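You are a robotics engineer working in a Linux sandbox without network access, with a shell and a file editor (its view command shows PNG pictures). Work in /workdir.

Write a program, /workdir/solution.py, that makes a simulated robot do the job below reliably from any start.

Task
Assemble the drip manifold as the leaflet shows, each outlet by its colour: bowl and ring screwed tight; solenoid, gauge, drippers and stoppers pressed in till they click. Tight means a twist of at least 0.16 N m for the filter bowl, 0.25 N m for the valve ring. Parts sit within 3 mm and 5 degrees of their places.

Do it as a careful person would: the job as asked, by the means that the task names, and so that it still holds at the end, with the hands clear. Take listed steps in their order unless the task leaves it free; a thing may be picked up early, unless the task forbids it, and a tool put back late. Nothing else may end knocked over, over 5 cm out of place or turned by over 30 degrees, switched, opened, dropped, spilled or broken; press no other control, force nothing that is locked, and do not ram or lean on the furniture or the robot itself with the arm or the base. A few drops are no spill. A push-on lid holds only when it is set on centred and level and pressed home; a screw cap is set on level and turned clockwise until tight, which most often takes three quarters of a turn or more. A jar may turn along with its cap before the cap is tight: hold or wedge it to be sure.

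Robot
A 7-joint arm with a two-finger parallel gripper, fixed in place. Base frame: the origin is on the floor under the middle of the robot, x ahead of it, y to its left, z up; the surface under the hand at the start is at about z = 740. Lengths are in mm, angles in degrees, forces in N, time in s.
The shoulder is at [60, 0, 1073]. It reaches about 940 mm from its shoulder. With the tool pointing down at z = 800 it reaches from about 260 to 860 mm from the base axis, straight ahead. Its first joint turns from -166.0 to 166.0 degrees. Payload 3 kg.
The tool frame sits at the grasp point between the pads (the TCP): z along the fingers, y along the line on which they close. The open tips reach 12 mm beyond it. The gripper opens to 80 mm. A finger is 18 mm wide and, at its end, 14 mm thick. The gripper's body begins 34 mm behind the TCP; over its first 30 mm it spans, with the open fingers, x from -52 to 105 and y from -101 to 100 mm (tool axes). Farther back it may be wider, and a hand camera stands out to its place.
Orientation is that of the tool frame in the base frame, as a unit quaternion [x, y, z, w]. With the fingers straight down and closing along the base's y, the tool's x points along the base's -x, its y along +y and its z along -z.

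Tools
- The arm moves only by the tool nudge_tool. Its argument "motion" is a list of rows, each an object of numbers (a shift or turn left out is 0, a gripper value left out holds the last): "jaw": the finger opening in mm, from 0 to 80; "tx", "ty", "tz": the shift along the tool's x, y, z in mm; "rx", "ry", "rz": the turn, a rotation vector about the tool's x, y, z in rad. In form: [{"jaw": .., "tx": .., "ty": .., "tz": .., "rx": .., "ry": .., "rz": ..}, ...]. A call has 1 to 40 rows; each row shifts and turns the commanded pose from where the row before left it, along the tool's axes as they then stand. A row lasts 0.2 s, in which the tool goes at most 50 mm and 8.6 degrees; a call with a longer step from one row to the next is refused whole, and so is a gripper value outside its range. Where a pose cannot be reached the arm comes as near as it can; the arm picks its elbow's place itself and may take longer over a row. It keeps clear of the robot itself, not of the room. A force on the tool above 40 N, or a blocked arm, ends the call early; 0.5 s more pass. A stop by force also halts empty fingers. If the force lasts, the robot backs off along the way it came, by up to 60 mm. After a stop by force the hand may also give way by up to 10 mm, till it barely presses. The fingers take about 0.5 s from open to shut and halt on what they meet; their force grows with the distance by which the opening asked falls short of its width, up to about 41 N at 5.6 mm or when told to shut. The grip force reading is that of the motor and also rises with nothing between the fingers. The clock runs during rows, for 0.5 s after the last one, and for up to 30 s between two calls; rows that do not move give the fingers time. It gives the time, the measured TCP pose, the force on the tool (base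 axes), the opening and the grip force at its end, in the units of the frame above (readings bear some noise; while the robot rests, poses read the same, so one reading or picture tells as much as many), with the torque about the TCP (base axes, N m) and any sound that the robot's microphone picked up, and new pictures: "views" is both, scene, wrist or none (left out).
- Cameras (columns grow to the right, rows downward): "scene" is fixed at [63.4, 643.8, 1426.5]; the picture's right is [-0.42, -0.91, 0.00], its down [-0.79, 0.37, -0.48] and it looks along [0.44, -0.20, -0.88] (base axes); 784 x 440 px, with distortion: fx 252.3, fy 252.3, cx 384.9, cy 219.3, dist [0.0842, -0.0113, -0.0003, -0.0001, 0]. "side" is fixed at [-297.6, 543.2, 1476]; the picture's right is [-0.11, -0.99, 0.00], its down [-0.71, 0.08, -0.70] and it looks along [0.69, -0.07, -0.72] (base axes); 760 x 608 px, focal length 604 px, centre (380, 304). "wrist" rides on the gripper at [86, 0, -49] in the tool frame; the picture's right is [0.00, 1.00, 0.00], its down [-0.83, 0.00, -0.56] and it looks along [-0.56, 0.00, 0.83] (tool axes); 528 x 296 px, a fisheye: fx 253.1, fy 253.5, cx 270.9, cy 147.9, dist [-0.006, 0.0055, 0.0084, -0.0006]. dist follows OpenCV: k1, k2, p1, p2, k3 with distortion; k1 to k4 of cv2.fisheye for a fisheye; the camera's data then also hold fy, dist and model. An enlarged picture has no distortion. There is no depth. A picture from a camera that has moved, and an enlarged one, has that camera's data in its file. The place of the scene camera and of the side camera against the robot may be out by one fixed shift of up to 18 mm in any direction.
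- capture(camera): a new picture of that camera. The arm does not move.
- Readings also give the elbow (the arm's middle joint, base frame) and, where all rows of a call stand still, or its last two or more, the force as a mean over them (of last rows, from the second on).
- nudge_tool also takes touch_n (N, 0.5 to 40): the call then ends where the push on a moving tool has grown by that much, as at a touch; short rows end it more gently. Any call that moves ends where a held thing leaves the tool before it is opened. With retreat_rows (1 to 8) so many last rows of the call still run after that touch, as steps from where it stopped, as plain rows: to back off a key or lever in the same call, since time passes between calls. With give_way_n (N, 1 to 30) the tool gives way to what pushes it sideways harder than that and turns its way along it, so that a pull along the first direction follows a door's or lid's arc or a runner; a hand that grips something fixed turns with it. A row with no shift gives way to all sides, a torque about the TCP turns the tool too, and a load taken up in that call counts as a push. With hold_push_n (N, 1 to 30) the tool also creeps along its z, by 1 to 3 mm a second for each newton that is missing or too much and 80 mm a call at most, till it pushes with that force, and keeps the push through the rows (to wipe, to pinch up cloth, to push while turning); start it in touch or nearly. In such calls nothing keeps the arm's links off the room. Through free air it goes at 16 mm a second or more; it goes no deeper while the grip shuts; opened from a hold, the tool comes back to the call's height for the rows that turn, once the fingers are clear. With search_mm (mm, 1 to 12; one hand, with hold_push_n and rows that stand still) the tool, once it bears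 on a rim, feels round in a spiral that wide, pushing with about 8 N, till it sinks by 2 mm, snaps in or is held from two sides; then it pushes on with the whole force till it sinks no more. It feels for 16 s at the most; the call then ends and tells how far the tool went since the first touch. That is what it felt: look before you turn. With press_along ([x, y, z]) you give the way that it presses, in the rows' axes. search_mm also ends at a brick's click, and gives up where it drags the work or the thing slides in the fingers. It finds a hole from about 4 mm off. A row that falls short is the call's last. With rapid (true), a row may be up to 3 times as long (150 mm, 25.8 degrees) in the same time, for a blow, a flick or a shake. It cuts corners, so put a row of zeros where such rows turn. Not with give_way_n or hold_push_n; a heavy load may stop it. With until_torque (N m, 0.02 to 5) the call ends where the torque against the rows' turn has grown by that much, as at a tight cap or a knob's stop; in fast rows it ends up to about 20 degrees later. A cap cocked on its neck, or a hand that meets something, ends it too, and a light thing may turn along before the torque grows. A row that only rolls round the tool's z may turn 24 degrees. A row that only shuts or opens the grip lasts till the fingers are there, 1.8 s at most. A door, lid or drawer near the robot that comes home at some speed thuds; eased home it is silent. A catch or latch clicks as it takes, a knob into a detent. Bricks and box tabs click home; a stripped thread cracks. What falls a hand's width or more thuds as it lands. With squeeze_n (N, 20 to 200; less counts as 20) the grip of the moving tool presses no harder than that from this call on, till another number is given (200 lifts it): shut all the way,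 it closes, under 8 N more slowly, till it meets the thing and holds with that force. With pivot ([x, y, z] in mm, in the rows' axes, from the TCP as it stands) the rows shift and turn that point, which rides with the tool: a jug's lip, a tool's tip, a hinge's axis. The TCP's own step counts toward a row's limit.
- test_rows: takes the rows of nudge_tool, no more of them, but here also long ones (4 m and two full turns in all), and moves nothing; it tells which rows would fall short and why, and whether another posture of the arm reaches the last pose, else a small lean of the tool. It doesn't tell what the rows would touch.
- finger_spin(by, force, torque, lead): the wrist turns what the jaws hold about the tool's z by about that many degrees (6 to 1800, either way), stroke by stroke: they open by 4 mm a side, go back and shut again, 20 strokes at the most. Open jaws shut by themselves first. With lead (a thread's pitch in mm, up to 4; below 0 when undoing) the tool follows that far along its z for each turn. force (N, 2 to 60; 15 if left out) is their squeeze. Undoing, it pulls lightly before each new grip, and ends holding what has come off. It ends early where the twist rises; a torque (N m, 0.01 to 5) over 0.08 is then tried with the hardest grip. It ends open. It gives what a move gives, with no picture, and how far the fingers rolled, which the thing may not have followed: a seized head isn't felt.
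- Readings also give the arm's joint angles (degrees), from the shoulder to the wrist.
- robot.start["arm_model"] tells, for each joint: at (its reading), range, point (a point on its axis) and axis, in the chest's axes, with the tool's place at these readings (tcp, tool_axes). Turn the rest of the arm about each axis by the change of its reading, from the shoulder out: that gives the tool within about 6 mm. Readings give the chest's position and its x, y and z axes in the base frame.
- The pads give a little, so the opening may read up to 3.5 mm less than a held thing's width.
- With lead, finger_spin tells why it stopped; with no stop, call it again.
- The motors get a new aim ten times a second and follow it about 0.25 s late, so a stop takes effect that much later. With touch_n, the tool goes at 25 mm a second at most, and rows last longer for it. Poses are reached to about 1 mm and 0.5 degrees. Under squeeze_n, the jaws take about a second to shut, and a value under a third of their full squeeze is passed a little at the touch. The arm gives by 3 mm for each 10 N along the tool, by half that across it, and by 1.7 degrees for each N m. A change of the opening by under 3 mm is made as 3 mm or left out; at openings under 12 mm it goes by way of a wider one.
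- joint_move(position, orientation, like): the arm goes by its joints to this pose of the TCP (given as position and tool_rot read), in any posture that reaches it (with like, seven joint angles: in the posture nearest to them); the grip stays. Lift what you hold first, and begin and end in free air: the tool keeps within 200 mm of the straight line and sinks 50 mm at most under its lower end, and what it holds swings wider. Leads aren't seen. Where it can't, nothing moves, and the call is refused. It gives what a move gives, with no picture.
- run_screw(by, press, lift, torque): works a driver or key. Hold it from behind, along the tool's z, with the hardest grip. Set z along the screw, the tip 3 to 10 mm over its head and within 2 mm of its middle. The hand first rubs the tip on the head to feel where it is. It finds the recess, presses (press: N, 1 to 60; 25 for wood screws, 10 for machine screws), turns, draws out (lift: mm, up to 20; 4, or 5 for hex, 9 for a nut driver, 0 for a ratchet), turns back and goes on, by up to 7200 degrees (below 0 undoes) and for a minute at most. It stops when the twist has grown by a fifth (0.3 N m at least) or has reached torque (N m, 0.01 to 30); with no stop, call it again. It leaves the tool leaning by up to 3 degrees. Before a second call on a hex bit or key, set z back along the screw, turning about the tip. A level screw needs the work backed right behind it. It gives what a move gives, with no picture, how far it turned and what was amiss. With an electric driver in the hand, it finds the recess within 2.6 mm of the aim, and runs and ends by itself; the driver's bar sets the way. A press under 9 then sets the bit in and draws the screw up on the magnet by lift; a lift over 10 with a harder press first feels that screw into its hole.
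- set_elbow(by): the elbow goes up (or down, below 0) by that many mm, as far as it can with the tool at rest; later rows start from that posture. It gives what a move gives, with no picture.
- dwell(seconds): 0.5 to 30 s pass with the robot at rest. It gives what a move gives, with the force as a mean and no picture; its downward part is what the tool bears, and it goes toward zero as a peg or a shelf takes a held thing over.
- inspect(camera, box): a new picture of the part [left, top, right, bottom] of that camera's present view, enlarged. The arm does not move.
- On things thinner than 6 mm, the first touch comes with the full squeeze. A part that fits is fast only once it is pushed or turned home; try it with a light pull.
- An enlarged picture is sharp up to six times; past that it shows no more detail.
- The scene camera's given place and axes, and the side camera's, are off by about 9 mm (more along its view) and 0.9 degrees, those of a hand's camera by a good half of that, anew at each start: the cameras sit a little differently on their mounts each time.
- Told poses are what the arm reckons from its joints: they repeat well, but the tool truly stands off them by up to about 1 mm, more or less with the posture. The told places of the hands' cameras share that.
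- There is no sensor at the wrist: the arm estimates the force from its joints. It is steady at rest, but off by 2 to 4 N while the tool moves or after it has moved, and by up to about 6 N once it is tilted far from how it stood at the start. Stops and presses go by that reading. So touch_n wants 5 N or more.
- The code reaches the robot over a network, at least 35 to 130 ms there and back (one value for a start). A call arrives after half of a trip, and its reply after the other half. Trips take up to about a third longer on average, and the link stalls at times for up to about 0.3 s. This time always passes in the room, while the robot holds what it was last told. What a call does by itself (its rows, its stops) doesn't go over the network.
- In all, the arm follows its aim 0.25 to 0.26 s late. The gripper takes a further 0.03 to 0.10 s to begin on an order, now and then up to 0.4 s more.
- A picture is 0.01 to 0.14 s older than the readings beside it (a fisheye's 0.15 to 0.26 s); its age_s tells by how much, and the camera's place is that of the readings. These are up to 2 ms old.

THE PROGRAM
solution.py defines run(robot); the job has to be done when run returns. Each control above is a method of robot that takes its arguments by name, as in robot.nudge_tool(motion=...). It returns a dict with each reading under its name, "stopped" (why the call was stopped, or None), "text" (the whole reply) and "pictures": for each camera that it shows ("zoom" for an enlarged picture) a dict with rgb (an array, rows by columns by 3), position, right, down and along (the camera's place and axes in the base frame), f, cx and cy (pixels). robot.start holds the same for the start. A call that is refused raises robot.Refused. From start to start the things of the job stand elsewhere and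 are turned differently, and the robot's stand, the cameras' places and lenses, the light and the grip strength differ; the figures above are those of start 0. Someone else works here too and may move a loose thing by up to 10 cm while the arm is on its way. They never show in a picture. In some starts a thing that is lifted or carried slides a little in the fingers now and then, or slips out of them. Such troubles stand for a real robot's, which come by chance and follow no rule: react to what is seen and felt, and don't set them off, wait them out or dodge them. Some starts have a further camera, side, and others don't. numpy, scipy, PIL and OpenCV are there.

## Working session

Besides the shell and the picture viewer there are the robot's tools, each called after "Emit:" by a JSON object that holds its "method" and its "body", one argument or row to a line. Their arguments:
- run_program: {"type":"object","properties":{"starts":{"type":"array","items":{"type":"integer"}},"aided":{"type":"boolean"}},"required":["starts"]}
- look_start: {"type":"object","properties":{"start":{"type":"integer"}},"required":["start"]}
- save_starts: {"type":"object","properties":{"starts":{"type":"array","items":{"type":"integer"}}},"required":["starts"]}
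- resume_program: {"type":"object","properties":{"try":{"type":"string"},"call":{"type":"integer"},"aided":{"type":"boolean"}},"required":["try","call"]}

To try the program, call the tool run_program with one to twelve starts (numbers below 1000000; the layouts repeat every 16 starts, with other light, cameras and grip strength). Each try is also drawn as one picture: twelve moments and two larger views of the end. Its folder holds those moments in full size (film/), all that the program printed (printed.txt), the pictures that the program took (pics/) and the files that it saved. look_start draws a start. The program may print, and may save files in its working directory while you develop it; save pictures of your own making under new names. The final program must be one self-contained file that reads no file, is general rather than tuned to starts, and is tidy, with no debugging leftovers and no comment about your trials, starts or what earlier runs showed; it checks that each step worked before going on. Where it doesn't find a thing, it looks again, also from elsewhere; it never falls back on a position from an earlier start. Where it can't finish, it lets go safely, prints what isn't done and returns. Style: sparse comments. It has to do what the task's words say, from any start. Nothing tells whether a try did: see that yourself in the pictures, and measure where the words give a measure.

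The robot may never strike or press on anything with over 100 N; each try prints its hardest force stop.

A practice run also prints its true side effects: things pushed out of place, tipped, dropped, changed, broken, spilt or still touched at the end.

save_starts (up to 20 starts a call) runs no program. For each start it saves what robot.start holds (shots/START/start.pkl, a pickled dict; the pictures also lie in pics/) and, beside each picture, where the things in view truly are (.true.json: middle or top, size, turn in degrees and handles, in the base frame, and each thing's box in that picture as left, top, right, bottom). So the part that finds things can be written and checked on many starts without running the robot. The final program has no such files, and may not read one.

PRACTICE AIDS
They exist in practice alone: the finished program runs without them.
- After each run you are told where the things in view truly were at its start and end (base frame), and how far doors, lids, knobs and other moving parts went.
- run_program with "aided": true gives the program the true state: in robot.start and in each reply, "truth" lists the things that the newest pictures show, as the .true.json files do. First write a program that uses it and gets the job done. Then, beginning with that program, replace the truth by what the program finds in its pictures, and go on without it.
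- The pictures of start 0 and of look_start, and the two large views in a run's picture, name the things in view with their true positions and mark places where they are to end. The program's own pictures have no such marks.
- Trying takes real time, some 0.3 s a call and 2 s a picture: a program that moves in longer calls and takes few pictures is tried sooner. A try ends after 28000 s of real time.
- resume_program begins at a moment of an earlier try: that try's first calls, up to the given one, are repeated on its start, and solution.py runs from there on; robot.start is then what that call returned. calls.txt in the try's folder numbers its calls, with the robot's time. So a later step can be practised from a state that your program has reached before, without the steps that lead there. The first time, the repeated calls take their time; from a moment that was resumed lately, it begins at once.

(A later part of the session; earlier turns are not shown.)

```bash
cd /workdir/dev; cat p4b_parts.py t1.py s1.py mont.py
```

```text
# ---------------------------------------------------------------- seeing the parts

def ramp(value, low, high):
    return np.clip((value - low) / (high - low), 0, 1)


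def colour_maps(view, wood_light=None):
    """How much each pixel of a white-balanced view looks like each colour of the parts."""
    image = blur(view.image, 0.6) + 3
    light = image.mean(2)
    red, blue = np.log(image[..., 0] / image[..., 1]), np.log(image[..., 2] / image[..., 1])
    warm = red - blue
    if wood_light is None:
        wood = ((np.abs(red - 0.24) < 0.14) & (np.abs(blue + 0.3) < 0.17) & (light > 45)).astype(np.float32)
        small = cv2.resize(np.dstack([wood * light, wood]), None, fx=0.125, fy=0.125, interpolation=cv2.INTER_AREA)
        sums = blur(small, 4) + 0.02 * small.mean((0, 1)) + [1e-2, 1e-4]
        wood_light = cv2.resize(sums[..., 0] / sums[..., 1], light.shape[::-1])
    shade = light / wood_light
    maps = {"red": ramp(red, 0.45, 0.75) * ramp(blue, -0.75, -0.5),
            "green": ramp(-red, 0.0, 0.3) * ramp(-blue, -0.1, 0.1),
            "blue": ramp(blue, 0.1, 0.4) * ramp(-warm, 0.3, 0.6),
            "yellow": ramp(-blue, 0.62, 0.92) * ramp(-red, -0.8, -0.6) * ramp(red, -0.15, 0) * ramp(shade, 0.12, 0.2)}
    dull = 1 - np.maximum.reduce(list(maps.values()))
    cool = ramp(-warm, -0.42, -0.22)
    maps["black"] = dull * ramp(-shade, -0.34 - 0.3 * cool, -0.2 - 0.3 * cool)
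    maps["grey"] = dull * cool * ramp(shade, 0.25, 0.4)
    maps["white"] = dull * ramp(-warm, -0.46, -0.28) * ramp(shade, 0.75, 1.0)
    maps["hole"] = 1 - maps["white"]
    return maps


def fill(canvas, pixels, value):
    hull = cv2.convexHull(np.round((np.clip(pixels.reshape(-1, 2), -4e3, 4e3) - 0.5) * 8).astype(np.int32))
    cv2.fillConvexPoly(canvas, hull, value, cv2.LINE_8, 3)


def paint(view, part, shape, corner=(0, 0), zoom=1.0):
    """The part's picture as band numbers counted from 1, with the colours of these numbers."""
    kind = part.kind
    pixels = (view.project(part.rings(kind.profile, 20)) - corner) * zoom
    heights = kind.profile[:, 1]
    eye = (view.eye - part.foot) @ part.axis
    canvas = np.zeros(shape, np.uint8)
    for i in sorted(np.flatnonzero(np.diff(heights) > 0), key=lambda i: -abs(heights[i:i + 2].mean() - eye)):
        fill(canvas, pixels[i:i + 2], int(i) + 1)
    colours = [None] + kind.colours
    for radius, height, colour in kind.marks:
        if eye > height:
            fill(canvas, (view.project(part.rings(np.array([[radius, height]]), 20)) - corner) * zoom, len(colours))
            colours.append(colour)
    return canvas, colours


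class Patch:
    """A cut-out of a view's colour maps, to compare with painted parts."""

    def __init__(self, view, maps, point, radius, hidden, cells=56):
        self.view = view
        middle = view.project(point)
        rim = view.project(point + radius * circle(8)[:, :2] @ np.array(across(unit(point - view.eye))))
        half = np.abs(rim - middle).max()
        self.corner, self.zoom, self.shape = middle - half, cells / (2 * half), (cells, cells)
        steps = (np.arange(cells) + 0.5) / self.zoom
        self.pixels = (self.corner + np.dstack(np.meshgrid(steps, steps))).astype(np.float32)
        self.source, self.maps = maps, {}
        self.seen = self.cut(1 - hidden.astype(np.float32)) > 0.5

    def cut(self, image):
        return cv2.remap(image, self.pixels - 0.5, None, cv2.INTER_LINEAR)

    def colour(self, name):
        if name not in self.maps:
            self.maps[name] = self.cut(self.source[name].astype(np.float32)) * self.seen
        return self.maps[name]

    def any_of(self, kind):
        return np.maximum.reduce([self.colour(c) for c in kind.palette - {"steel"}])

    def agreement(self, part):
        """Overlap of the painted part with its colours, from 0 to 1."""
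        canvas, colours = paint(self.view, part, self.shape, self.corner, self.zoom)
        body = canvas > 0
        hits, sizes = {}, {}
        for number in np.unique(canvas[body]):
            name = colours[number]
            if name not in (None, "steel"):
                band = (canvas == number) & self.seen
                hits[name] = hits.get(name, 0) + self.colour(name)[band].sum()
                sizes[name] = sizes.get(name, 0) + band.sum()
        size = sum(sizes.values())
        if size < 12:
            return 0.0
        halo = cv2.dilate(body.astype(np.uint8), np.ones((11, 11), np.uint8)).astype(bool) & ~body
        weakest = min(hits[c] / sizes[c] for c in sizes if sizes[c] > 0.1 * size)
        return float(sum(hits.values()) / (size + self.any_of(part.kind)[halo].sum()) * min(1, 0.4 + weakest))


def recognise(view, maps, hidden, pixel, kind, floor=TABLE, rests=None):
    """The resting pose of `kind` that best explains the spot at `pixel`."""
    best = None
    for rank, tilt in enumerate(kind.rests if rests is None else rests):
        level = Part.resting(kind, np.zeros(2), tilt, 0, floor).middle[2]
        middle = view.on_level(pixel, level)[0]
        patch = Patch(view, maps, middle, np.hypot(kind.radius, kind.height / 2) * 1.35 + 4, hidden)

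        def scored(x):
            part = Part.resting(kind, x[:2], tilt, x[2], floor)
            part.score = patch.agreement(part) * (1 - 0.04 * rank)
            return part

        def centred(yaw):
            canvas, colours = paint(view, Part.resting(kind, middle, tilt, yaw, floor), patch.shape,
                                    patch.corner, patch.zoom)
            shown = np.isin(canvas, [n for n, c in enumerate(colours) if n and c != "steel"])
            return np.r_[(2 * middle - view.on_level(patch.pixels[shown].mean(0), level)[0])[:2], yaw]

        standing = tilt in (0, 180)
        starts = [centred(yaw) for yaw in ([0] if standing else range(0, 360, 24))]
        for x in sorted(starts, key=lambda x: -scored(x).score)[:3]:
            part = scored(x)
            for step in (2.0, 1.0, 0.5):
                if part.score < 0.3:
                    break
                for d in np.kron(np.diag([1, 1, 4])[:2 if standing else 3], [[1], [-1]]).tolist() * 2:
                    other = scored(x + step * np.array(d))
                    if other.score > part.score:
                        x, part = x + step * np.array(d), other
            if best is None or part.score > best.score:
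                best = part
    return best


def spots(view, maps, hidden, kind):
    """Middles of the patches of colour that are about as large as `kind`."""
    mask = ((np.maximum.reduce([maps[c] for c in kind.palette - {"steel"}]) > 0.45) & ~hidden).astype(np.uint8)
    near = max(1, int(view.scale(view.on_level(view.centre, TABLE)[0])))
    mask = cv2.morphologyEx(mask, cv2.MORPH_CLOSE, np.ones((2 * near + 1,) * 2, np.uint8))
    small, large = sorted([np.pi * kind.radius ** 2, 1.4 * kind.radius * kind.height])
    found = []
    for outline in cv2.findContours(mask, cv2.RETR_EXTERNAL, cv2.CHAIN_APPROX_NONE)[0]:
        m = cv2.moments(outline)
        if m["m00"] > 8:
            pixel = np.array([m["m10"], m["m01"]]) / m["m00"] + 0.5
            area = (m["m00"] + len(outline) / 2) / view.scale(view.on_level(pixel, TABLE + 15)[0]) ** 2
            if 0.5 * small < area < 2.4 * large:
                found.append(pixel)
    return found


def contour(view, part, hidden):
    """Points on the part's visible outline, with outward directions and the colour inside."""
    kind = part.kind
    eye = view.eye - part.foot
    level = eye @ part.axis
    away = length(eye - level * part.axis)
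    front = unit(eye - level * part.axis) if away > 1e-6 else across(part.axis)[0]
    plane = np.array([front, np.cross(part.axis, front)])
    closed = np.vstack([[0, 0], kind.profile, [0, kind.height]])
    normals = unit(np.diff(closed, axis=0)[:, ::-1] * [1, -1])
    colours = [None] + kind.colours[:-1] + [None]
    points, outs, inside, outer = [], [], [], []

    def add(r, h, radial, out, colour, on_outline=True):
        points.append(part.foot + np.reshape(h, (-1, 1)) * part.axis + np.reshape(r, (-1, 1)) * radial)
        outs.append(np.broadcast_to(out, points[-1].shape))
        inside.extend([colour] * len(points[-1]))
        outer.extend([on_outline] * len(points[-1]))

    def rim(r, h, cosines, radial, hint, colour, on_outline=True):
        ray = part.foot + h * part.axis + r * radial - view.eye
        out = unit(np.cross(ray, np.cross(part.axis, radial)))
        out *= np.sign(np.sum(out * (hint[0] * radial + hint[1] * part.axis), 1))[:, None]
        add(r, h, radial, out, colour, on_outline)

    for i, (nr, nh) in enumerate(normals):
        (r0, h0), (r1, h1) = closed[i:i + 2]
        cosine = (r0 - nh * (level - h0) / nr) / max(away, 1e-6) if abs(nr) > 1e-6 else 2
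        count = int((h1 - h0) / 1.0)
        if abs(cosine) < 1 and count:
            t = (np.arange(count) + 0.5) / count
            for side in (1, -1):
                radial = np.array([cosine, side * np.sqrt(1 - cosine ** 2)]) @ plane
                add(r0 + t * (r1 - r0), h0 + t * (h1 - h0), radial, nr * radial + nh * part.axis, colours[i])
        if i:
            around = circle(max(8, int(2 * np.pi * r0)))[:, :2]
            facing = [n[0] * (away * around[:, 0] - r0) + n[1] * (level - h0) for n in normals[i - 1:i + 1]]
            edge = around[facing[0] * facing[1] < 0]
            colour = colours[i] if h1 > h0 else colours[i - 1]
            rim(r0, h0, edge[:, 0], edge @ plane, normals[i - 1] + normals[i], colour)
    for r, h, colour in kind.marks:
        if colour and level > h + 0.35 * away:
            around = circle(int(2 * np.pi * r))[:, :2]
            rim(r, h, around[:, 0], around @ plane, (1, 0), colour, False)
    points, outs, inside, outer = np.vstack(points), np.vstack(outs), np.array(inside), np.array(outer)
    pixels = view.project(points)
    normal = unit(view.project(points + 0.05 * outs) - pixels)
    body = paint(view, part, hidden.shape)[0] > 0
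    covered = view.sample(body.astype(np.float32), pixels + (1.5 + 0.35 * view.scale(part.middle)) * normal) > 0.3
    good = view.inside(pixels, 4) & ~(outer & covered) & (view.sample(hidden.astype(np.float32), pixels) < 0.1)
    return points[good], pixels[good], normal[good], inside[good]


def edge_offsets(view, maps, pixels, normal, inside, span, coarse):
    """How far the picture's edges lie outside the model's, in pixels, and which of them count."""
    offsets = np.arange(-span, span + 0.01, 1.0 if coarse else 0.5)
    if coarse:
        width = max(2, int(span / 2))
        longer = np.arange(-width, len(offsets) + width) - span
        steps = np.zeros((len(pixels), len(offsets)))
        kernel = np.r_[np.linspace(0.3, 1, width), 0, -np.linspace(1, 0.3, width)] / (0.65 * width)
        for name in set(inside) - {"steel"}:
            own = inside == name
            profiles = view.sample(maps[name], pixels[own, None] + longer[:, None] * normal[own, None])
            steps[own] = np.lib.stride_tricks.sliding_window_view(profiles, len(kernel), axis=1) @ kernel
        offset, strength, inner = peak(steps, offsets)
        return offset, inner & (strength > 0.25)
    profiles = view.sample(np.sqrt(blur(view.image, 0.9) + 2), pixels[:, None] + offsets[:, None] * normal[:, None])
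    change = np.gradient(profiles, axis=1)
    tint = change - profiles * (change.sum(2) / profiles.sum(2))[..., None]
    offset, strength, inner = peak(np.linalg.norm(change, axis=2) + 2 * np.linalg.norm(tint, axis=2), offsets)
    return offset, inner & (strength > 0.07)


def fit_part(view, maps, hidden, part, basis, spread, pivot, reach=3.0):
    """Fits a pose to the edges. `spread` is how far it may be off: along, and in degrees round, `basis`.

    The result's score is the share of its outline that lies on an edge.
    """
    x = np.zeros(6)
    spread = np.array(spread, float) * np.repeat([1, np.pi / 180], 3)
    scale = view.scale(part.middle)
    fitted = part
    stages = [(reach, True), (reach, True), (max(1.2, reach / 2), True), (1.0, True), (0.6, False), (0.45, False)]
    for span, coarse in stages:
        points, pixels, normal, inside = contour(view, fitted, hidden)
        if len(points) < 12:
            return Part(part.kind, part.foot, part.axis)
        offset, good = edge_offsets(view, maps, pixels, normal, inside, max(2.0, span * scale), coarse)
        slope = np.stack([np.sum((view.project(points + 0.1 * b) - pixels) * normal, 1) / 0.1 for b in np.eye(3)], 1)
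        jac = np.hstack([slope @ basis, np.cross(points - pivot - basis @ x[:3], slope) @ basis])[good] / scale
        misfit, step = offset[good] / scale, np.zeros(6)
        for soft in np.geomspace(span, span / 4, 6):
            weight = 1 / (1 + ((misfit - jac @ step) / soft) ** 2) / (1.0 if coarse else 0.3)
            step = np.linalg.solve(jac.T * weight @ jac + np.diag(spread ** -2), jac.T * weight @ misfit - x / spread ** 2)
        x += step
        fitted = part.moved(basis @ x[:3], turn(basis @ x[3:]), pivot)
    fitted.score = float(np.sum(np.abs(misfit - jac @ step) < 0.3) / len(points))
    return fitted
from lib import *
import pickle,time
from mont import mont
def draw(v,part,hid=None,col=(255,0,255)):
    im=np.ascontiguousarray((255*(np.clip(v.image,0,255)[:,:,::-1]/255.)**.7).astype(np.uint8))
    if hid is None: hid=np.zeros(im.shape[:2],bool)
    im[hid]=im[hid]*.7+[60,0,0]
    if part is not None:
        for u,w in contour(v,part,hid)[1]: cv2.circle(im,(int(u*16-8),int(w*16-8)),14,col,-1,cv2.LINE_AA,4)
    return im
if __name__=='__main__':
    P=pickle.load(open('../runs/004_start6/pics.pkl','rb')); mount=np.load('cal6b.npy')[4:10]
    ims=[]
    for n,k,c in [('screen',SCREEN,[666,536]),('dia',DIAPHRAGM,[671,182]),('spring',SPRING,[710,330]),('bonnet',BONNET,[436,433]),('bowl',BOWL,[651,409]),('ring',RING,[368,248]),('red',FITTINGS['red'],[451,122]),('stop',STOPPER,[423,-51]),('sol',SOLENOID,[693,-121]),('gauge',GAUGE,[762,-235]),('green',FITTINGS['green'],[684,-203]),('blue',FITTINGS['blue'],[327,-236])]:
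        for j in '01':
            t=time.time(); v=View(P[n+j],mount); m=colour_maps(v); hid=np.zeros(v.image.shape[:2],bool)
            sp=spots(v,m,hid,k)
            if not sp: print(n,j,'no spot'); ims.append(draw(v,None)); continue
            p=max((recognise(v,m,hid,s,k) for s in sp),key=lambda p:p.score); t1=time.time()
            f=fit_part(v,m,hid,p,np.eye(3),[5,5,.2,.3,.3,15],p.middle)
            print(n,j,len(sp),'%.2f'%p.score,(p.middle[:2]-c).round(1),'tilt %.0f'%p.tilt,'| %.2f'%f.score,(f.middle[:2]-c).round(2),'%.1f'%f.foot[2],'%.1f'%bearing(-f.axis),'t %.2f %.2f'%(t1-t,time.time()-t1))
            ims.append(draw(v,f))
    mont(ims[::2],4,400)

import pickle, time, re
EYE=np.array([85.7,0,-49.4]); GAZE=np.array([-0.5626,0,0.8267])
def run(robot):
    log=open('log.txt','w'); pics={}
    def say(*a): print(*a,file=log,flush=True)
    kin=Kinematics(robot.start); st=[robot.start]
    def jm(p,R):
        q,s=kin.postures(p[None],R[None]); t0=st[0]['time']; t=time.time()
        if not np.isfinite(s[0]): say('unreachable',p); return False
        try:
            st[0]=robot.joint_move(position=list(map(float,p)),orientation=list(map(float,Rotation.from_matrix(R).as_quat())),like=list(map(float,np.degrees(q[0]))))
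        except robot.Refused as e:
            say('refused',e); return False
        say('jm',np.degrees(q[0]).round(0),'strain %.1f'%s[0],st[0]['joint angles'],(np.array(st[0]['position'])-p).round(1),'dt %.1f real %.1f'%(st[0]['time']-t0,time.time()-t),st[0]['stopped'])
        st[0]=robot.dwell(seconds=0.5)
        return True
    def keep(n,p):
        p=dict(p); p['tcp']=st[0]['position']; p['R']=Rotation.from_quat(st[0]['tool_rot']).as_matrix(); pics[n]=p; return View(p)
    def cap(n): return keep(n,robot.capture(camera='wrist')['pictures']['wrist'])
    def box(n,b): return keep(n,robot.inspect(camera='wrist',box=b)['pictures']['zoom'])
    def look(P,d,R): return jm(P-R@(EYE+d*GAZE),R)
    az=bearing(np.array(robot.start['position'])-kin.shoulder)
    jm(kin.shoulder*[1,1,0]+470*heading(az)+1120*UP,attitude(az+180,18))
    fr,sc=spot_manifold(cap('over')); say(fr,sc)
    near=fr.yaw-90 if (fr.local(kin.shoulder)[1]<0) else fr.yaw+90
    views=[]; B=fr.world([0,0,65])
    for i,(dy,pitch,d) in enumerate([(0,30,330),(0,0,200),(80,25,200),(-80,25,200),(0,42,190)]):
        look(B,d,attitude(near+dy,pitch)); h=int(min(140,253*105/d))
        views.append(box('cal%d'%i,[271-h,148-h,271+h,148+h]))
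        if i==0:
            fr,sc=match_holes(views[0],fr,OUTLETS-UP,30,8); say(fr,sc); B=fr.world([0,0,65])
    fr,mount,res=fit_mount(views,fr,np.zeros(6)); say(fr,mount.round(2),res)
    for i,xm in enumerate((-520,-130,260)):
        P=fr.world([xm,30,0]); R=attitude(near,28)
        for d in (400,360,330):
            if look(P,d,R): break
        cap('sv%d'%i)
        box('sv%da'%i,[10,5,295,290]); box('sv%db'%i,[240,5,525,290])
    pickle.dump(dict(pics=pics,frame=(fr.x,fr.y,fr.yaw,fr.z),mount=mount),open('pics.pkl','wb'))
import sys,cv2,numpy as np
def mont(ims,cols,size=None,out='/workdir/m0.png'):
    if size: ims=[cv2.resize(i,None,fx=size/max(i.shape[:2]),fy=size/max(i.shape[:2]),interpolation=cv2.INTER_AREA) for i in ims]
    h=max(i.shape[0] for i in ims); w=max(i.shape[1] for i in ims)
    rows=(len(ims)+cols-1)//cols
    o=np.zeros((rows*h,cols*w,3),np.uint8)
    for k,i in enumerate(ims): o[k//cols*h:k//cols*h+i.shape[0],k%cols*w:k%cols*w+i.shape[1]]=i
    cv2.imwrite(out,o)
if __name__=='__main__':
    d=sys.argv[1]; cols=int(sys.argv[2]); size=int(sys.argv[3])
    mont([cv2.imread(f'{d}/{n}.png') for n in sys.argv[4:]],cols,size)
```

View /workdir/start0/pics/000_scene.png

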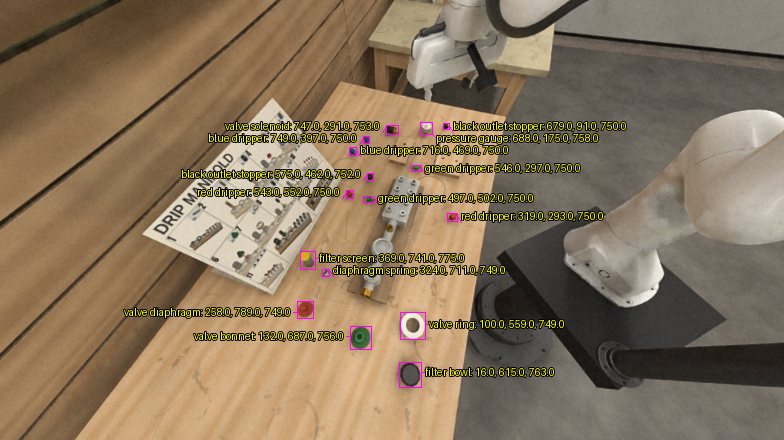

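View /workdir/start0/pics/000_side.png

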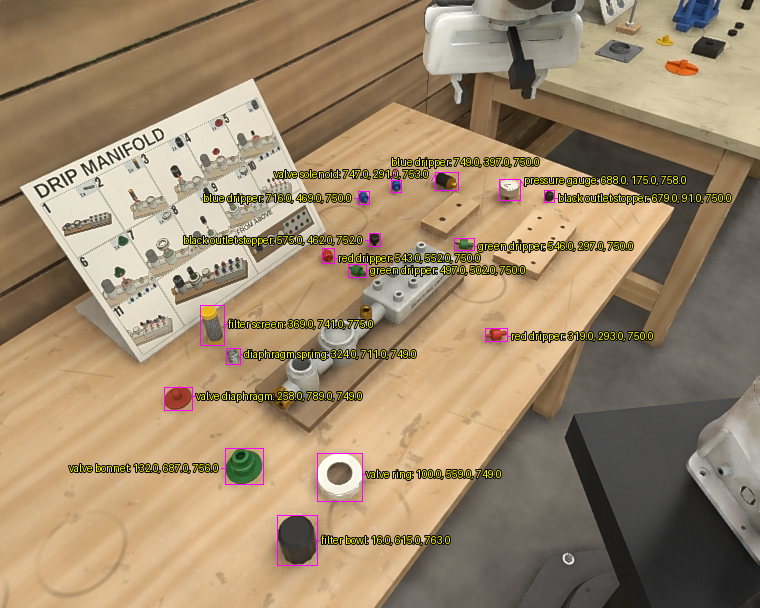

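```bash
cd /workdir; ls runs runs/006_start16 runs/006_start16/pics; cat runs/006_start16/log.txt; cat dev/xlib.py dev/e3lib.py dev/e3.py; python -c "
import json;d=json.load(open('shots/6/true.json'));print(json.dumps(d)[:3000])"
```

```text
runs:
002_start6
003_start6
004_start6
005_start6
006_start16
006_start21

runs/006_start16:
calls.txt
film
film.png
log.txt
pics
pics.pkl
printed.txt
solution.py

runs/006_start16/pics:
000_scene.json
000_scene.png
000_side.json
000_side.png
000_wrist.json
000_wrist.png
003_wrist.json
003_wrist.png
007_zoom.json
007_zoom.png
010_zoom.json
010_zoom.png
014_zoom.json
014_zoom.png
018_zoom.json
018_zoom.png
021_zoom.json
021_zoom.png
022_wrist.json
022_wrist.png
023_zoom.json
023_zoom.png
024_zoom.json
024_zoom.png
028_wrist.json
028_wrist.png
029_zoom.json
029_zoom.png
030_zoom.json
030_zoom.png
033_wrist.json
033_wrist.png
034_zoom.json
034_zoom.png
035_zoom.json
035_zoom.png
jm [ 25.  -4.   0. 113.   0.  89.  -0.] strain 0.0 [25.9, -4.1, -0.7, 113.6, -0.1, 88.3, 0.1] [-0.3  0.1 -0.2] dt 1.7 real 1.1 None
Frame(x=np.float64(429.87853625982405), y=np.float64(412.80383139336476), yaw=315, z=740.0) 0.8721638917922974
jm [ 48.  27.  -0.  82.   1. 101.   2.] strain 0.0 [46.2, 27.0, 1.6, 81.9, 0.8, 101.3, 2.8] [-0.7 -0.4 -0.7] dt 2.4 real 1.7 None
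Frame(x=np.float64(430.87853625982405), y=np.float64(415.80383139336476), yaw=np.float64(315.0), z=740.0) 0.9565318822860718
jm [ 49.  10.  -0. 131.   0.  40.   3.] strain 0.0 [46.0, 9.5, 2.4, 130.8, -0.6, 39.5, 3.6] [ 0.2 -0.   0.2] dt 2.3 real 1.4 None
jm [ 60.  19.  -4. 116. -26.  58. -52.] strain 0.1 [58.8, 18.9, -2.1, 116.1, -27.1, 57.8, -51.3] [ 0.6 -0.  -0. ] dt 2.1 real 1.5 None
jm [ 38.  17.   2. 119.  29.  55.  55.] strain 0.1 [38.1, 17.3, 1.7, 118.8, 29.0, 54.6, 55.5] [-0.3 -0.2  0.4] dt 3.3 real 2.1 None
jm [ 47.  53.   0.  61.   2. 108.   2.] strain 0.1 [46.6, 53.2, 1.3, 61.3, 0.8, 107.5, 2.6] [ 0.  -0.1  0.4] dt 2.4 real 1.8 None
Frame(x=np.float64(431.3726045295787), y=np.float64(417.9718092843575), yaw=np.float64(314.8552284829617), z=np.float64(740.7115842437207)) [-0.45  2.71 -2.34  0.46  0.28  0.06] 0.13631535344179513
unreachable [  92.25431316  814.13502246 1054.48325072]
unreachable [  95.32695162  817.20766092 1014.72095167]
unreachable [ 97.63143047 819.51213977 984.89922738]
jm [ 57.  33.   1.  71.   6. 103.  13.] strain 0.0 [57.0, 33.6, 1.4, 70.6, 5.4, 103.3, 13.2] [ 1.  -0.4 -0.9] dt 2.6 real 1.5 None
jm [ 27.  38.   0.  64.  -9. 105. -18.] strain 0.1 [27.4, 37.9, -0.7, 63.6, -8.3, 105.2, -18.4] [ 1.5 -1.5  0.3] dt 1.7 real 1.2 None
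import numpy as np, cv2, time, pickle
from scipy.spatial.transform import Rotation as Rot
np.set_printoptions(precision=2, suppress=True, linewidth=200)
def unit(v):
    v=np.asarray(v,float); return v/np.linalg.norm(v,axis=-1,keepdims=True)
def rotv(v): return Rot.from_rotvec(v).as_matrix()
def logR(R): return Rot.from_matrix(R).as_rotvec()
def down(yaw, pitch=0., roll=0.):
    """tool x points along yaw (deg); pitch>0 raises the camera side"""
    a=np.radians(yaw); x=np.array([np.cos(a),np.sin(a),0]); z=np.array([0,0,-1.])
    R=np.column_stack([x,np.cross(z,x),z])
    return R@rotv([0,np.radians(pitch),0])@rotv([np.radians(roll),0,0])
def camR(p): return np.column_stack([p['right'],p['down'],p['along']])
def project(p,X):
    c=(np.asarray(X,float)-p['position'])@camR(p)
    m=p.get('model'); fy=p.get('fy',p['f'])
    if m=='fisheye':
        r=np.hypot(c[...,0],c[...,1])+1e-12; t=np.arctan2(r,c[...,2]); k=p['dist']
        s=t*(1+k[0]*t**2+k[1]*t**4+k[2]*t**6+k[3]*t**8)/r
        x,y=c[...,0]*s,c[...,1]*s
    else:
        x,y=c[...,0]/c[...,2],c[...,1]/c[...,2]
        if m=='radial':
            k=p['dist']; r2=x*x+y*y; s=1+k[0]*r2+k[1]*r2**2+k[4]*r2**3
            x,y=x*s+2*k[2]*x*y+k[3]*(r2+2*x*x),y*s+k[2]*(r2+2*y*y)+2*k[3]*x*y
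    return np.stack([p['f']*x+p['cx'],fy*y+p['cy']],-1)
def ray(p,uv):
    uv=np.asarray(uv,float).reshape(-1,1,2)
    K=np.array([[p['f'],0,p['cx']],[0,p.get('fy',p['f']),p['cy']],[0,0,1]])
    m=p.get('model')
    if m=='fisheye': n=cv2.fisheye.undistortPoints(uv,K,np.array(p['dist'],float))
    else: n=cv2.undistortPoints(uv,K,np.array(p['dist'],float) if m else None)
    n=n.reshape(-1,2)
    return unit(np.c_[n,np.ones(len(n))]@camR(p).T)
def onplane(p,uv,z):
    d=ray(p,uv); o=np.array(p['position']); return o+d*((z-o[2])/d[:,2])[:,None]
CAM=np.array([85.5,0,-49.2]); ALONG=np.array([-0.5626,0,0.8267])
class X:
    def __init__(s,robot):
        s.r=robot; s.last=robot.start; s.pics={}; s.log=open('log.txt','w')
        s.w=robot.start['pictures'].get('wrist') if 'pictures' in robot.start else None
    def say(s,*a): print(*a,file=s.log,flush=True)
    @property
    def p(s): return np.array(s.last['position'],float)
    @property
    def R(s): return Rot.from_quat(s.last['tool_rot']).as_matrix()
    def rows(s,p,R,step=40,ang=7,p0=None,R0=None):
        p0=s.p if p0 is None else p0; R0=s.R if R0 is None else R0
        w=logR(R0.T@R); d=np.asarray(p,float)-p0
        n=max(1,int(np.ceil(max(np.linalg.norm(d)/step,np.degrees(np.linalg.norm(w))/ang))))
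        out=[]
        for i in range(n):
            t=(R0@rotv(w*i/n)).T@d/n
            out.append(dict(zip(['tx','ty','tz','rx','ry','rz'],map(float,np.r_[t,w/n]))))
        return out
    def nudge(s,rows,**k):
        t=time.time()
        s.last=s.r.nudge_tool(motion=rows,**k)
        s.say('nudge',len(rows),k,'real %.2f'%(time.time()-t),'|',s.last['text'].replace('\n','; ').replace('contact_','').replace('gripper_','').replace('position','p').replace('joint angles','q').replace('tool_rot','r'), '| stopped:',s.last['stopped'])
        return s.last
    def go(s,p,R=None,step=40,ang=7,jaw=None,**k):
        R=s.R if R is None else R
        rows=s.rows(p,R,step,ang)
        if jaw is not None: rows[0]['jaw']=jaw
        while rows:
            s.nudge(rows[:40],**k); rows=rows[40:]
            if s.last['stopped']: break
        s.say('   err',s.p-p,np.degrees(logR(s.R@R.T)))
        return s.last
    def jaw(s,w,**k): return s.nudge([{'jaw':w}],**k)
    def keep(s,name,p):
        p=dict(p); p['tcp']=s.p; p['R']=s.R; p['q']=s.last['joint angles']; p['width']=s.last['gripper_width']
        s.pics[name]=p; cv2.imwrite(name+'.png',p['rgb'][:,:,::-1]); return p
    def cap(s,name,cam='wrist'):
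        p=s.r.capture(camera=cam)['pictures'][cam]
        if cam=='wrist': s.w=p
        return s.keep(name,p)
    def wristnow(s):
        w=dict(s.w); R=s.R
        w['position']=s.p+R@CAM; w['along']=R@ALONG; w['right']=R[:,1]; w['down']=np.cross(w['along'],w['right']); return w
    def zoom(s,name,P,size,cam='wrist'):
        c=s.wristnow() if cam=='wrist' else s.r.start['pictures'][cam]
        uv=project(c,P); h=c['f']*size/2/np.linalg.norm(P-np.array(c['position']))
        H,W=c['rgb'].shape[:2]
        box=[max(0,uv[0]-h),max(0,uv[1]-h),min(W,uv[0]+h),min(H,uv[1]+h)]
        r=s.r.inspect(camera=cam,box=[int(round(b)) for b in box])
        p=r['pictures']['zoom']; s.say('zoom',name,np.array(box),r['text'],p['f'],p['cx'],p['cy'],p['rgb'].shape)
        return s.keep(name,p)
    def lookpose(s,P,dist,yaw,pitch=0,roll=0,off=0):
        R=down(yaw,pitch,roll); return np.asarray(P)-R@(rotv([0,-np.radians(off),0])@ALONG*dist+CAM),R
    def hop(s,p,R,z=930):
        if s.p[2]<z-5: s.go([*s.p[:2],z])
        s.go([p[0],p[1],max(z,p[2])],R); s.go(p,R); s.nudge([{}]*2)
    def done(s): pickle.dump(s.pics,open('pics.pkl','wb'))
import re
def brief(r):
    t=r['text']; keep=[l for l in t.split('\n') if not re.match(r'(tool_rot|elbow|chest|joints allow|joint angles)',l)]
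    return '; '.join(keep).replace('contact_','').replace('gripper_','').replace('position','p')
class Y(X):
    def nudge(s,rows,**k):
        s.last=s.r.nudge_tool(motion=rows,**k)
        if k or s.last['stopped'] or s.verbose or 'sound' in s.last['text']: s.say('  n',len(rows),k,'|',brief(s.last),'|',s.last['stopped'] or '')
        return s.last
    verbose=False
    def go(s,p,R=None,step=40,ang=7,jaw=None,**k):
        R=s.R if R is None else R
        rows=s.rows(p,R,step,ang)
        if jaw is not None: rows[0]['jaw']=jaw
        while rows:
            s.nudge(rows[:40],**k); rows=rows[40:]
            if s.last['stopped']: break
    def fine(s,p,R,n=3):
        for i in range(n):
            if np.linalg.norm((s.p-p)[:2])<.3 and abs(s.p[2]-p[2])<.6: break
            s.go(p,R)
    def truth(s,name,near=None):
        T=[]
        for cam in ('side','wrist'):
            r=s.r.capture(camera=cam); t=r['truth']; t=t['things'] if isinstance(t,dict) else t
            T=[a for a in t if a['name']==name]
            if T and (near is None or min(np.linalg.norm(np.array(a['centre'])[:2]-near[:2]) for a in T)<60): break
        if near is not None: T.sort(key=lambda a:np.linalg.norm(np.array(a['centre'])[:2]-near[:2]))
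        s.say('truth',[(a['name'],a['centre'],a['yaw'],a['tilt'],a['foot_top_z']) for a in T[:1]]); return T[0] if T else None
    def over(s,p,R,z=930,jaw=None):
        if s.p[2]<z-5: s.go([*s.p[:2],z])
        s.go([p[0],p[1],max(z,p[2])],R,jaw=jaw)
    def pick(s,name,xy,h,w,R,sq=200):
        s.say('== pick',name)
        p=np.array([*xy,740.+h]); s.over(p,R,jaw=w)
        t=s.truth(name,p)
        if t and np.linalg.norm(np.array(t['centre'][:2])-p[:2])>2: p[:2]=t['centre'][:2]; s.say('MOVED'); s.over(p,R)
        s.go(p+[0,0,25],R); s.go(p+[0,0,6],R); s.go(p,R); s.fine(p,R)
        s.nudge([{'jaw':0}],squeeze_n=sq); off=s.p-p
        s.go(s.p+[0,0,60],R); s.zoom('in_'+name.split()[-1],s.p+[0,0,-min(h,30)/2],max(50,h+15)); return off
    def lower(s,p,R,z0,touch=6,step=3):
        p=np.array(p,float); s.over(p,R)
        s.go([*p[:2],z0+12],R); s.go([*p[:2],z0+4],R); s.go([*p[:2],z0],R); s.fine(np.array([*p[:2],z0]),R)
        s.say('  hover',s.p-[*p[:2],z0],s.last['contact_force'])
        s.go([*(p[:2]),p[2]],R,step=step,touch_n=touch)
    def leave(s,w,name):
        s.verbose=True; s.nudge([{}]*2); s.jaw(w); s.verbose=False; s.go(s.p+[0,0,70]); s.truth(name,s.p)
def run(robot):
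    x=Y(robot); R=down(180)
    F=np.array([550.8,200]); V=np.array([550.8,122.]); 
    o=x.pick('filter screen',[666.2,536],62,44,R,30)
    x.lower([*(F+o[:2]),825],R,810+62+3); x.leave(34,'filter screen')
    o=x.pick('filter bowl',[651,409.3],33,64,R)
    x.over([*F,930],R,z=930)
    x.lower([*(F+o[:2]),828],R,850+33)
    x.verbose=True
    x.nudge([{}]*3,hold_push_n=5)
    for i in range(5):
        x.nudge([{'rz':np.radians(-10)}]*2,hold_push_n=5)
    for i in range(10):
        x.nudge([{'rz':np.radians(10)}]*2,hold_push_n=5)
    x.truth('filter bowl')
    x.last=robot.finger_spin(by=720,force=30,torque=0.22,lead=2); x.say('spin',brief(x.last),x.last['stopped'])
    x.verbose=False
    x.leave(64,'filter bowl')
    o=x.pick('valve diaphragm',[671,182.2],23.5,32,R,30)
    x.lower([*(V+o[:2]),812],R,808+23.5+3); x.leave(20,'valve diaphragm')
    o=x.pick('diaphragm spring',[710,329.8],21.5,36,R,20)
    x.lower([*(V+o[:2]),815],R,820+21.5+3); x.leave(26,'diaphragm spring')
    o=x.pick('valve bonnet',[436,433],21,50,R)
    x.lower([*(V+o[:2]),822],R,824+21+3); x.leave(42,'valve bonnet')
    x.zoom('bon_side',np.array([*V,815]),200,'side')
    x.done()Traceback (most recent call last):
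  File "<string>", line 2, in <module>
    import json;d=json.load(open('shots/6/true.json'));print(json.dumps(d)[:3000])
                            ~~~~^^^^^^^^^^^^^^^^^^^^^
FileNotFoundError: [Errno 2] No such file or directory: 'shots/6/true.json'
```

```bash
cd /workdir; ls shots/6 shots/6/pics; python -c "
import json,glob
for f in glob.glob('shots/6/pics/*side*true.json'):
    d=json.load(open(f)); print(d.keys() if isinstance(d,dict) else len(d))
    for t in (d['things'] if isinstance(d,dict) else d): print(t)
"; cat runs/005_start6/log.txt | cut -c1-330 | head -70
```

```text
shots/6:
pics
start.pkl

shots/6/pics:
000_scene.json
000_scene.png
000_scene.true.json
000_side.json
000_side.png
000_side.true.json
000_wrist.json
000_wrist.png
000_wrist.true.json
dict_keys(['time_s', 'things'])
{'name': 'filter screen', 'centre': [666.0, 536.0, 775.0], 'size': [24.0, 24.0, 70.0], 'yaw': -60.0, 'tilt': 0, 'foot_top_z': [740.0, 810.0], 'box': [206, 167, 222, 199]}
{'name': 'valve diaphragm', 'centre': [671.0, 182.0, 749.0], 'size': [40.0, 40.0, 18.0], 'yaw': -95.0, 'tilt': 0, 'foot_top_z': [740.0, 758.0], 'box': [330, 250, 350, 265]}
{'name': 'diaphragm spring', 'centre': [710.0, 330.0, 749.0], 'size': [18.0, 18.0, 18.0], 'yaw': -179.0, 'tilt': 0, 'foot_top_z': [740.0, 758.0], 'box': [294, 212, 303, 223]}
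{'name': 'valve bonnet', 'centre': [436.0, 433.0, 756.0], 'size': [49.0, 48.0, 32.0], 'yaw': -40.0, 'tilt': 0, 'foot_top_z': [740.0, 772.0], 'box': [154, 256, 180, 280]}
{'name': 'filter bowl', 'centre': [651.0, 409.0, 763.0], 'size': [44.0, 44.0, 47.0], 'yaw': 149.0, 'tilt': 0, 'foot_top_z': [740.0, 787.0], 'box': [240, 199, 263, 227]}
{'name': 'valve ring', 'centre': [368.0, 248.0, 749.0], 'size': [60.0, 59.0, 18.0], 'yaw': 130.0, 'tilt': 0, 'foot_top_z': [740.0, 758.0], 'box': [187, 316, 222, 346]}
{'name': 'valve solenoid', 'centre': [693.0, -121.0, 753.0], 'size': [27.0, 27.0, 50.0], 'yaw': -120.0, 'tilt': 90, 'foot_top_z': [740.0, 767.0], 'box': [464, 301, 486, 325]}
{'name': 'pressure gauge', 'centre': [762.0, -235.0, 758.0], 'size': [40.0, 40.0, 36.0], 'yaw': 113.0, 'tilt': 0, 'foot_top_z': [740.0, 775.0], 'box': [538, 303, 562, 325]}
{'name': 'red dripper', 'centre': [451.0, 122.0, 750.0], 'size': [20.0, 20.0, 36.0], 'yaw': 139.0, 'tilt': 90, 'foot_top_z': [740.0, 760.0], 'box': [282, 326, 293, 343]}
{'name': 'blue dripper', 'centre': [327.0, -236.0, 750.0], 'size': [20.0, 20.0, 36.0], 'yaw': -48.0, 'tilt': 90, 'foot_top_z': [740.0, 760.0], 'box': [399, 489, 424, 504]}
{'name': 'black outlet stopper', 'centre': [423.0, -51.0, 752.0], 'size': [20.0, 20.0, 24.0], 'yaw': -57.0, 'tilt': 0, 'foot_top_z': [740.0, 763.0], 'box': [347, 382, 359, 396]}
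{'name': 'green dripper', 'centre': [778.0, -339.0, 750.0], 'size': [20.0, 20.0, 36.0], 'yaw': 115.0, 'tilt': 90, 'foot_top_z': [740.0, 760.0], 'box': [595, 335, 616, 347]}
{'name': 'green dripper', 'centre': [684.0, -203.0, 750.0], 'size': [20.0, 20.0, 36.0], 'yaw': 136.0, 'tilt': 90, 'foot_top_z': [740.0, 760.0], 'box': [501, 332, 522, 344]}
{'name': 'red dripper', 'centre': [723.0, -301.0, 750.0], 'size': [20.0, 20.0, 36.0], 'yaw': -21.0, 'tilt': 90, 'foot_top_z': [738.0, 762.0], 'box': [565, 343, 581, 358]}
{'name': 'blue dripper', 'centre': [546.0, -455.0, 750.0], 'size': [20.0, 20.0, 36.0], 'yaw': -118.0, 'tilt': 90, 'foot_top_z': [738.0, 762.0], 'box': [605, 462, 626, 478]}
{'name': 'black outlet stopper', 'centre': [377.0, -80.0, 752.0], 'size': [20.0, 20.0, 24.0], 'yaw': -77.0, 'tilt': 0, 'foot_top_z': [740.0, 763.0], 'box': [343, 410, 356, 424]}
== pick filter screen
truth [('filter screen', [666.0, 536.0, 775.0], -60.0, 0, [740.0, 810.0])]
  n 1 {'squeeze_n': 30} | time: 9.9; p: [663.3, 533.1, 807.0]; force: [1.3, 0.5, -0.3]; mean force: [1.15, 0.48, -0.16]; moment: [0.36, 0.25, -0.1]; width: 23.2; grip_force: 28.2 | 
zoom in_screen [179.74 140.1  362.06 296.  ] 2.43 times; it has an f, cx and cy of its own 614.8 263.5 59.3 (528, 528, 3)
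  hover [-0.4 -0.1 -0.1] [-0.2, 1.2, -0.1]
  n 17 {'touch_n': 6} | time: 20.8; p: [547.9, 197.4, 874.6]; force: [0.4, -0.1, 1.0]; moment: [0.25, 0.2, 0.08]; width: 23.2; grip_force: 27.1; stopped in row 3: the force on the tool changed by as much as was asked; the commanded pose now lies on the row's line, as far along as the tool got | stopped in row 3: the force on the
  n 2 {} | time: 21.8; p: [547.7, 197.4, 874.2]; force: [0.8, -0.4, -0.4]; mean force: [0.75, -0.26, -0.2]; moment: [0.28, -0.08, -0.1]; width: 23.2; grip_force: 27.3 | 
  n 1 {} | time: 22.7; p: [547.8, 197.4, 874.2]; force: [0.7, -0.7, -0.4]; mean force: [0.64, -0.68, -0.29]; moment: [0.24, -0.07, -0.1]; width: 34.2; grip_force: 0.1 | 
truth [('filter screen', [550.0, 200.0, 805.0], -65.0, 0, [770.0, 840.0])]
== pick filter bowl
truth [('filter bowl', [651.0, 409.0, 763.0], 149.0, 0, [740.0, 787.0])]
  n 1 {'squeeze_n': 200} | time: 32.2; p: [650.6, 408.6, 773.9]; force: [1.4, 0.8, -0.5]; mean force: [1.21, 0.8, -0.41]; moment: [0.19, 0.23, -0.12]; width: 43.6; grip_force: 35.5 | 
zoom in_bowl [211.78 172.07 330.17 290.45] 3.81 times; it has an f, cx and cy of its own 965.5 263.3 -92.4 (528, 528, 3)
  hover [ 0.2  0.3 -1. ] [0.3, 1.7, 0.0]
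  n 19 {'touch_n': 6} | time: 45.3; p: [549.9, 200.0, 843.4]; force: [-0.9, 0.9, -0.7]; moment: [0.21, 0.03, 0.05]; width: 43.6; grip_force: 35.1; stopped in row 16: the force on the tool changed by as much as was asked; the commanded pose now lies on the row's line, as far along as the tool got | stopped in row 16: the force on
  n 3 {'hold_push_n': 5} | time: 46.5; p: [549.9, 200.0, 843.4]; force: [-2.6, 0.0, 6.2]; mean force: [-2.39, 0.04, 4.95]; moment: [0.17, 0.12, 0.08]; width: 43.6; grip_force: 35.2 | 
  n 2 {'hold_push_n': 5} | time: 48.0; p: [550.2, 199.9, 842.9]; force: [-1.8, 0.7, 4.9]; moment: [0.17, -0.17, -0.57]; width: 42.4; grip_force: 34.4 | 
  n 2 {'hold_push_n': 5} | time: 48.9; p: [551.0, 200.2, 842.1]; force: [0.1, 0.8, 4.9]; moment: [0.2, 0.16, -0.27]; width: 43.2; grip_force: 34.9 | 
  n 2 {'hold_push_n': 5} | time: 49.9; p: [549.3, 199.7, 841.5]; force: [-4.7, 0.5, 4.3]; moment: [0.28, -0.04, -0.71]; width: 43.6; grip_force: 34.7 | 
  n 2 {'hold_push_n': 5} | time: 50.8; p: [549.7, 201.4, 840.8]; force: [-1.9, 5.2, 3.2]; moment: [0.14, -0.06, -1.03]; width: 42.2; grip_force: 33.1 | 
  n 2 {'hold_push_n': 5} | time: 51.8; p: [548.3, 201.4, 840.0]; force: [-4.9, 4.5, 3.4]; moment: [0.17, -0.01, -0.58]; width: 43.2; grip_force: 34.9 | 
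  n 2 {'hold_push_n': 5} | time: 52.8; p: [549.2, 201.4, 839.9]; force: [-2.2, 3.1, 3.8]; moment: [0.15, -0.16, -0.03]; width: 43.2; grip_force: 34.9 | 
  n 2 {'hold_push_n': 5} | time: 53.7; p: [550.0, 201.1, 839.7]; force: [-0.1, 2.2, 2.6]; moment: [0.24, -0.01, -0.13]; width: 43.2; grip_force: 35.4 | 
  n 2 {'hold_push_n': 5} | time: 54.7; p: [550.3, 200.8, 839.6]; force: [0.5, 1.2, 4.7]; moment: [0.18, 0.01, -0.07]; width: 43.2; grip_force: 35.0 | 
  n 2 {'hold_push_n': 5} | time: 55.6; p: [550.9, 199.9, 839.5]; force: [0.8, 1.7, 4.6]; moment: [0.15, -0.1, -0.02]; width: 43.2; grip_force: 34.8 | 
  n 2 {'hold_push_n': 5} | time: 56.6; p: [551.1, 198.9, 839.2]; force: [1.6, 0.2, 5.0]; moment: [0.03, 0.08, 0.02]; width: 43.2; grip_force: 35.4 | 
  n 2 {'hold_push_n': 5} | time: 57.5; p: [551.3, 198.1, 839.1]; force: [0.1, -3.5, 5.1]; moment: [0.13, 0.28, 0.08]; width: 43.2; grip_force: 35.1 | 
  n 2 {'hold_push_n': 5} | time: 58.5; p: [550.5, 197.4, 839.1]; force: [-2.4, -5.6, 3.3]; moment: [0.2, 0.1, -0.15]; width: 43.2; grip_force: 34.8 | 
  n 2 {'hold_push_n': 5} | time: 59.5; p: [550.1, 196.9, 838.9]; force: [-2.4, -5.3, 3.5]; moment: [0.16, 0.02, -0.11]; width: 43.2; grip_force: 35.0 | 
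  n 2 {'hold_push_n': 5} | time: 60.5; p: [549.2, 196.6, 838.9]; force: [-3.2, -7.1, 4.4]; moment: [0.35, 0.1, 0.09]; width: 43.2; grip_force: 35.2 | 
  n 2 {'hold_push_n': 5} | time: 61.6; p: [548.6, 196.6, 838.7]; force: [-6.6, -8.2, 5.3]; moment: [0.25, 0.08, 0.01]; width: 43.2; grip_force: 35.0 | 
truth [('filter bowl', [549.0, 199.0, 832.0], -47.0, 0, [808.0, 855.0])]
spin time: 114.1; p: [549.0, 199.9, 833.6]; force: [0.4, 1.1, 0.9]; mean force: [0.06, 1.17, 0.95]; moment: [0.09, 0.06, 0.07]; width: 65.2; grip_force: 0.0; fingers rolled: 720.0; strokes: 5 None
  n 2 {} | time: 115.0; p: [549.0, 199.9, 833.6]; force: [0.4, 1.1, 1.1]; mean force: [0.38, 1.1, 0.94]; moment: [0.09, 0.08, 0.06]; width: 65.2; grip_force: 0.0 | 
  n 1 {} | time: 115.8; p: [549.0, 199.9, 833.6]; force: [0.5, 1.3, 0.9]; mean force: [0.38, 1.11, 0.94]; moment: [0.07, 0.09, 0.06]; width: 65.2; grip_force: 0.0 | 
truth [('filter bowl', [549.0, 199.0, 827.0], -48.0, 0, [803.0, 850.0])]
== pick valve diaphragm
truth [('valve diaphragm', [671.0, 182.0, 749.0], -95.0, 0, [740.0, 758.0])]
  n 1 {'squeeze_n': 30} | time: 128.0; p: [669.7, 182.9, 763.1]; force: [0.4, 0.5, -0.7]; mean force: [0.46, 0.48, -0.58]; moment: [0.01, 0.0, 0.06]; width: 9.4; grip_force: 23.4 | 
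zoom in_diaphragm [210.89 177.39 331.37 296.  ] 3.71 times; it has an f, cx and cy of its own 940.1 263.3 -108.7 (528, 528, 3)
  hover [-0.8 -0.5 -0.3] [0.3, 0.6, -0.9]
  n 8 {'touch_n': 6} | time: 138.0; p: [549.2, 123.4, 831.0]; force: [0.2, 0.4, 0.0]; moment: [0.23, 0.1, -0.07]; width: 9.4; grip_force: 23.2; stopped in row 3: the force on the tool changed by as much as was asked; the commanded pose now lies on the row's line, as far along as the tool got | stopped in row 3: the force on the 
  n 2 {} | time: 138.9; p: [549.2, 123.4, 831.0]; force: [0.1, 0.3, 0.1]; mean force: [0.16, 0.45, 0.0]; moment: [0.24, 0.11, -0.08]; width: 9.4; grip_force: 23.5 | 
  n 1 {} | time: 139.9; p: [548.7, 122.6, 830.7]; force: [0.3, 0.7, 0.1]; mean force: [0.17, 0.7, 0.13]; moment: [0.14, 0.02, 0.08]; width: 20.4; grip_force: 0.0 | 
truth [('valve diaphragm', [545.0, 124.0, 816.0], -95.0, 18, [800.0, 831.0])]
== pick diaphragm spring
truth [('diaphragm spring', [710.0, 330.0, 749.0], -179.0, 0, [740.0, 758.0])]
  n 1 {'squeeze_n': 20} | time: 150.9; p: [710.1, 329.8, 760.6]; force: [1.1, 1.4, 0.1]; mean force: [1.1, 1.26, 0.07]; moment: [-0.06, 0.09, -0.1]; width: 17.6; grip_force: 17.5 | 
zoom in_spring [210.3  178.91 331.5  296.  ] 3.73 times; it has an f, cx and cy of its own 945.2 263.3 -114.6 (528, 528, 3)
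  hover [ 0.  -0.1  0.3] [-0.1, 0.9, 1.3]
  n 10 {'touch_n': 6} | time: 159.9; p: [551.5, 121.6, 843.1]; force: [0.0, -0.5, 0.6]; moment: [0.23, -0.19, -0.11]; width: 17.8; grip_force: 18.5; stopped in row 3: the force on the tool changed by as much as was asked; the commanded pose now lies on the row's line, as far along as the tool got | stopped in row 3: the force on
  n 2 {} | time: 160.9; p: [550.8, 122.1, 843.4]; force: [-0.2, -0.6, 0.4]; mean force: [0.01, -0.49, 0.47]; moment: [0.25, -0.15, -0.08]; width: 17.8; grip_force: 17.8 | 
  n 1 {} | time: 161.8; p: [550.7, 122.1, 843.4]; force: [-0.1, -0.6, 0.5]; mean force: [-0.05, -0.54, 0.51]; moment: [0.24, -0.15, -0.08]; width: 25.8; grip_force: 0.0 | 
truth [('diaphragm spring', [557.0, 119.0, 822.0], -127.0, 75, [808.0, 836.0])]
== pick valve bonnet
truth [('valve bonnet', [436.0, 433.0, 756.0], -40.0, 0, [740.0, 772.0])]
  n 1 {'squeeze_n': 200} | time: 172.1; p: [436.3, 433.4, 761.3]; force: [1.3, 1.6, 0.9]; mean force: [1.13, 1.47, 0.78]; moment: [0.05, 0.13, -0.01]; width: 30.8; grip_force: 34.4 | 
zoom in_bonnet [210.22 179.36 331.58 296.  ] 3.73 times; it has an f, cx and cy of its own 945.2 263.3 -114.6 (528, 528, 3)
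  hover [-0.2  0.1 -0.2] [1.6, -0.9, 0.3]
  n 9 {'touch_n': 6} | time: 184.0; p: [550.8, 122.7, 846.3]; force: [1.5, -1.1, 0.0]; moment: [0.32, 0.17, 0.04]; width: 30.8; grip_force: 34.8; stopped in row 3: the force on the tool changed by as much as was asked; the commanded pose now lies on the row's line, as far along as the tool got | stopped in row 3: the force on th
  n 2 {} | time: 185.0; p: [550.9, 122.7, 846.3]; force: [1.6, -1.2, -0.2]; mean force: [1.55, -1.07, -0.1]; moment: [0.32, 0.18, 0.04]; width: 30.8; grip_force: 34.9 | 
  n 1 {} | time: 185.9; p: [550.9, 122.7, 846.3]; force: [1.6, -1.1, 0.1]; mean force: [1.52, -1.07, 0.1]; moment: [0.32, 0.17, 0.04]; width: 41.8; grip_force: 0.0 | 
truth [('valve bonnet', [723.0, 126.0, 759.0], -118.0, 1, [743.0, 776.0])]
zoom bon_side [261.71 215.85 371.91 326.05] 5.53 times; it has an f, cx and cy of its own 3601.3 728.2 486.4 (608, 760, 3)
```

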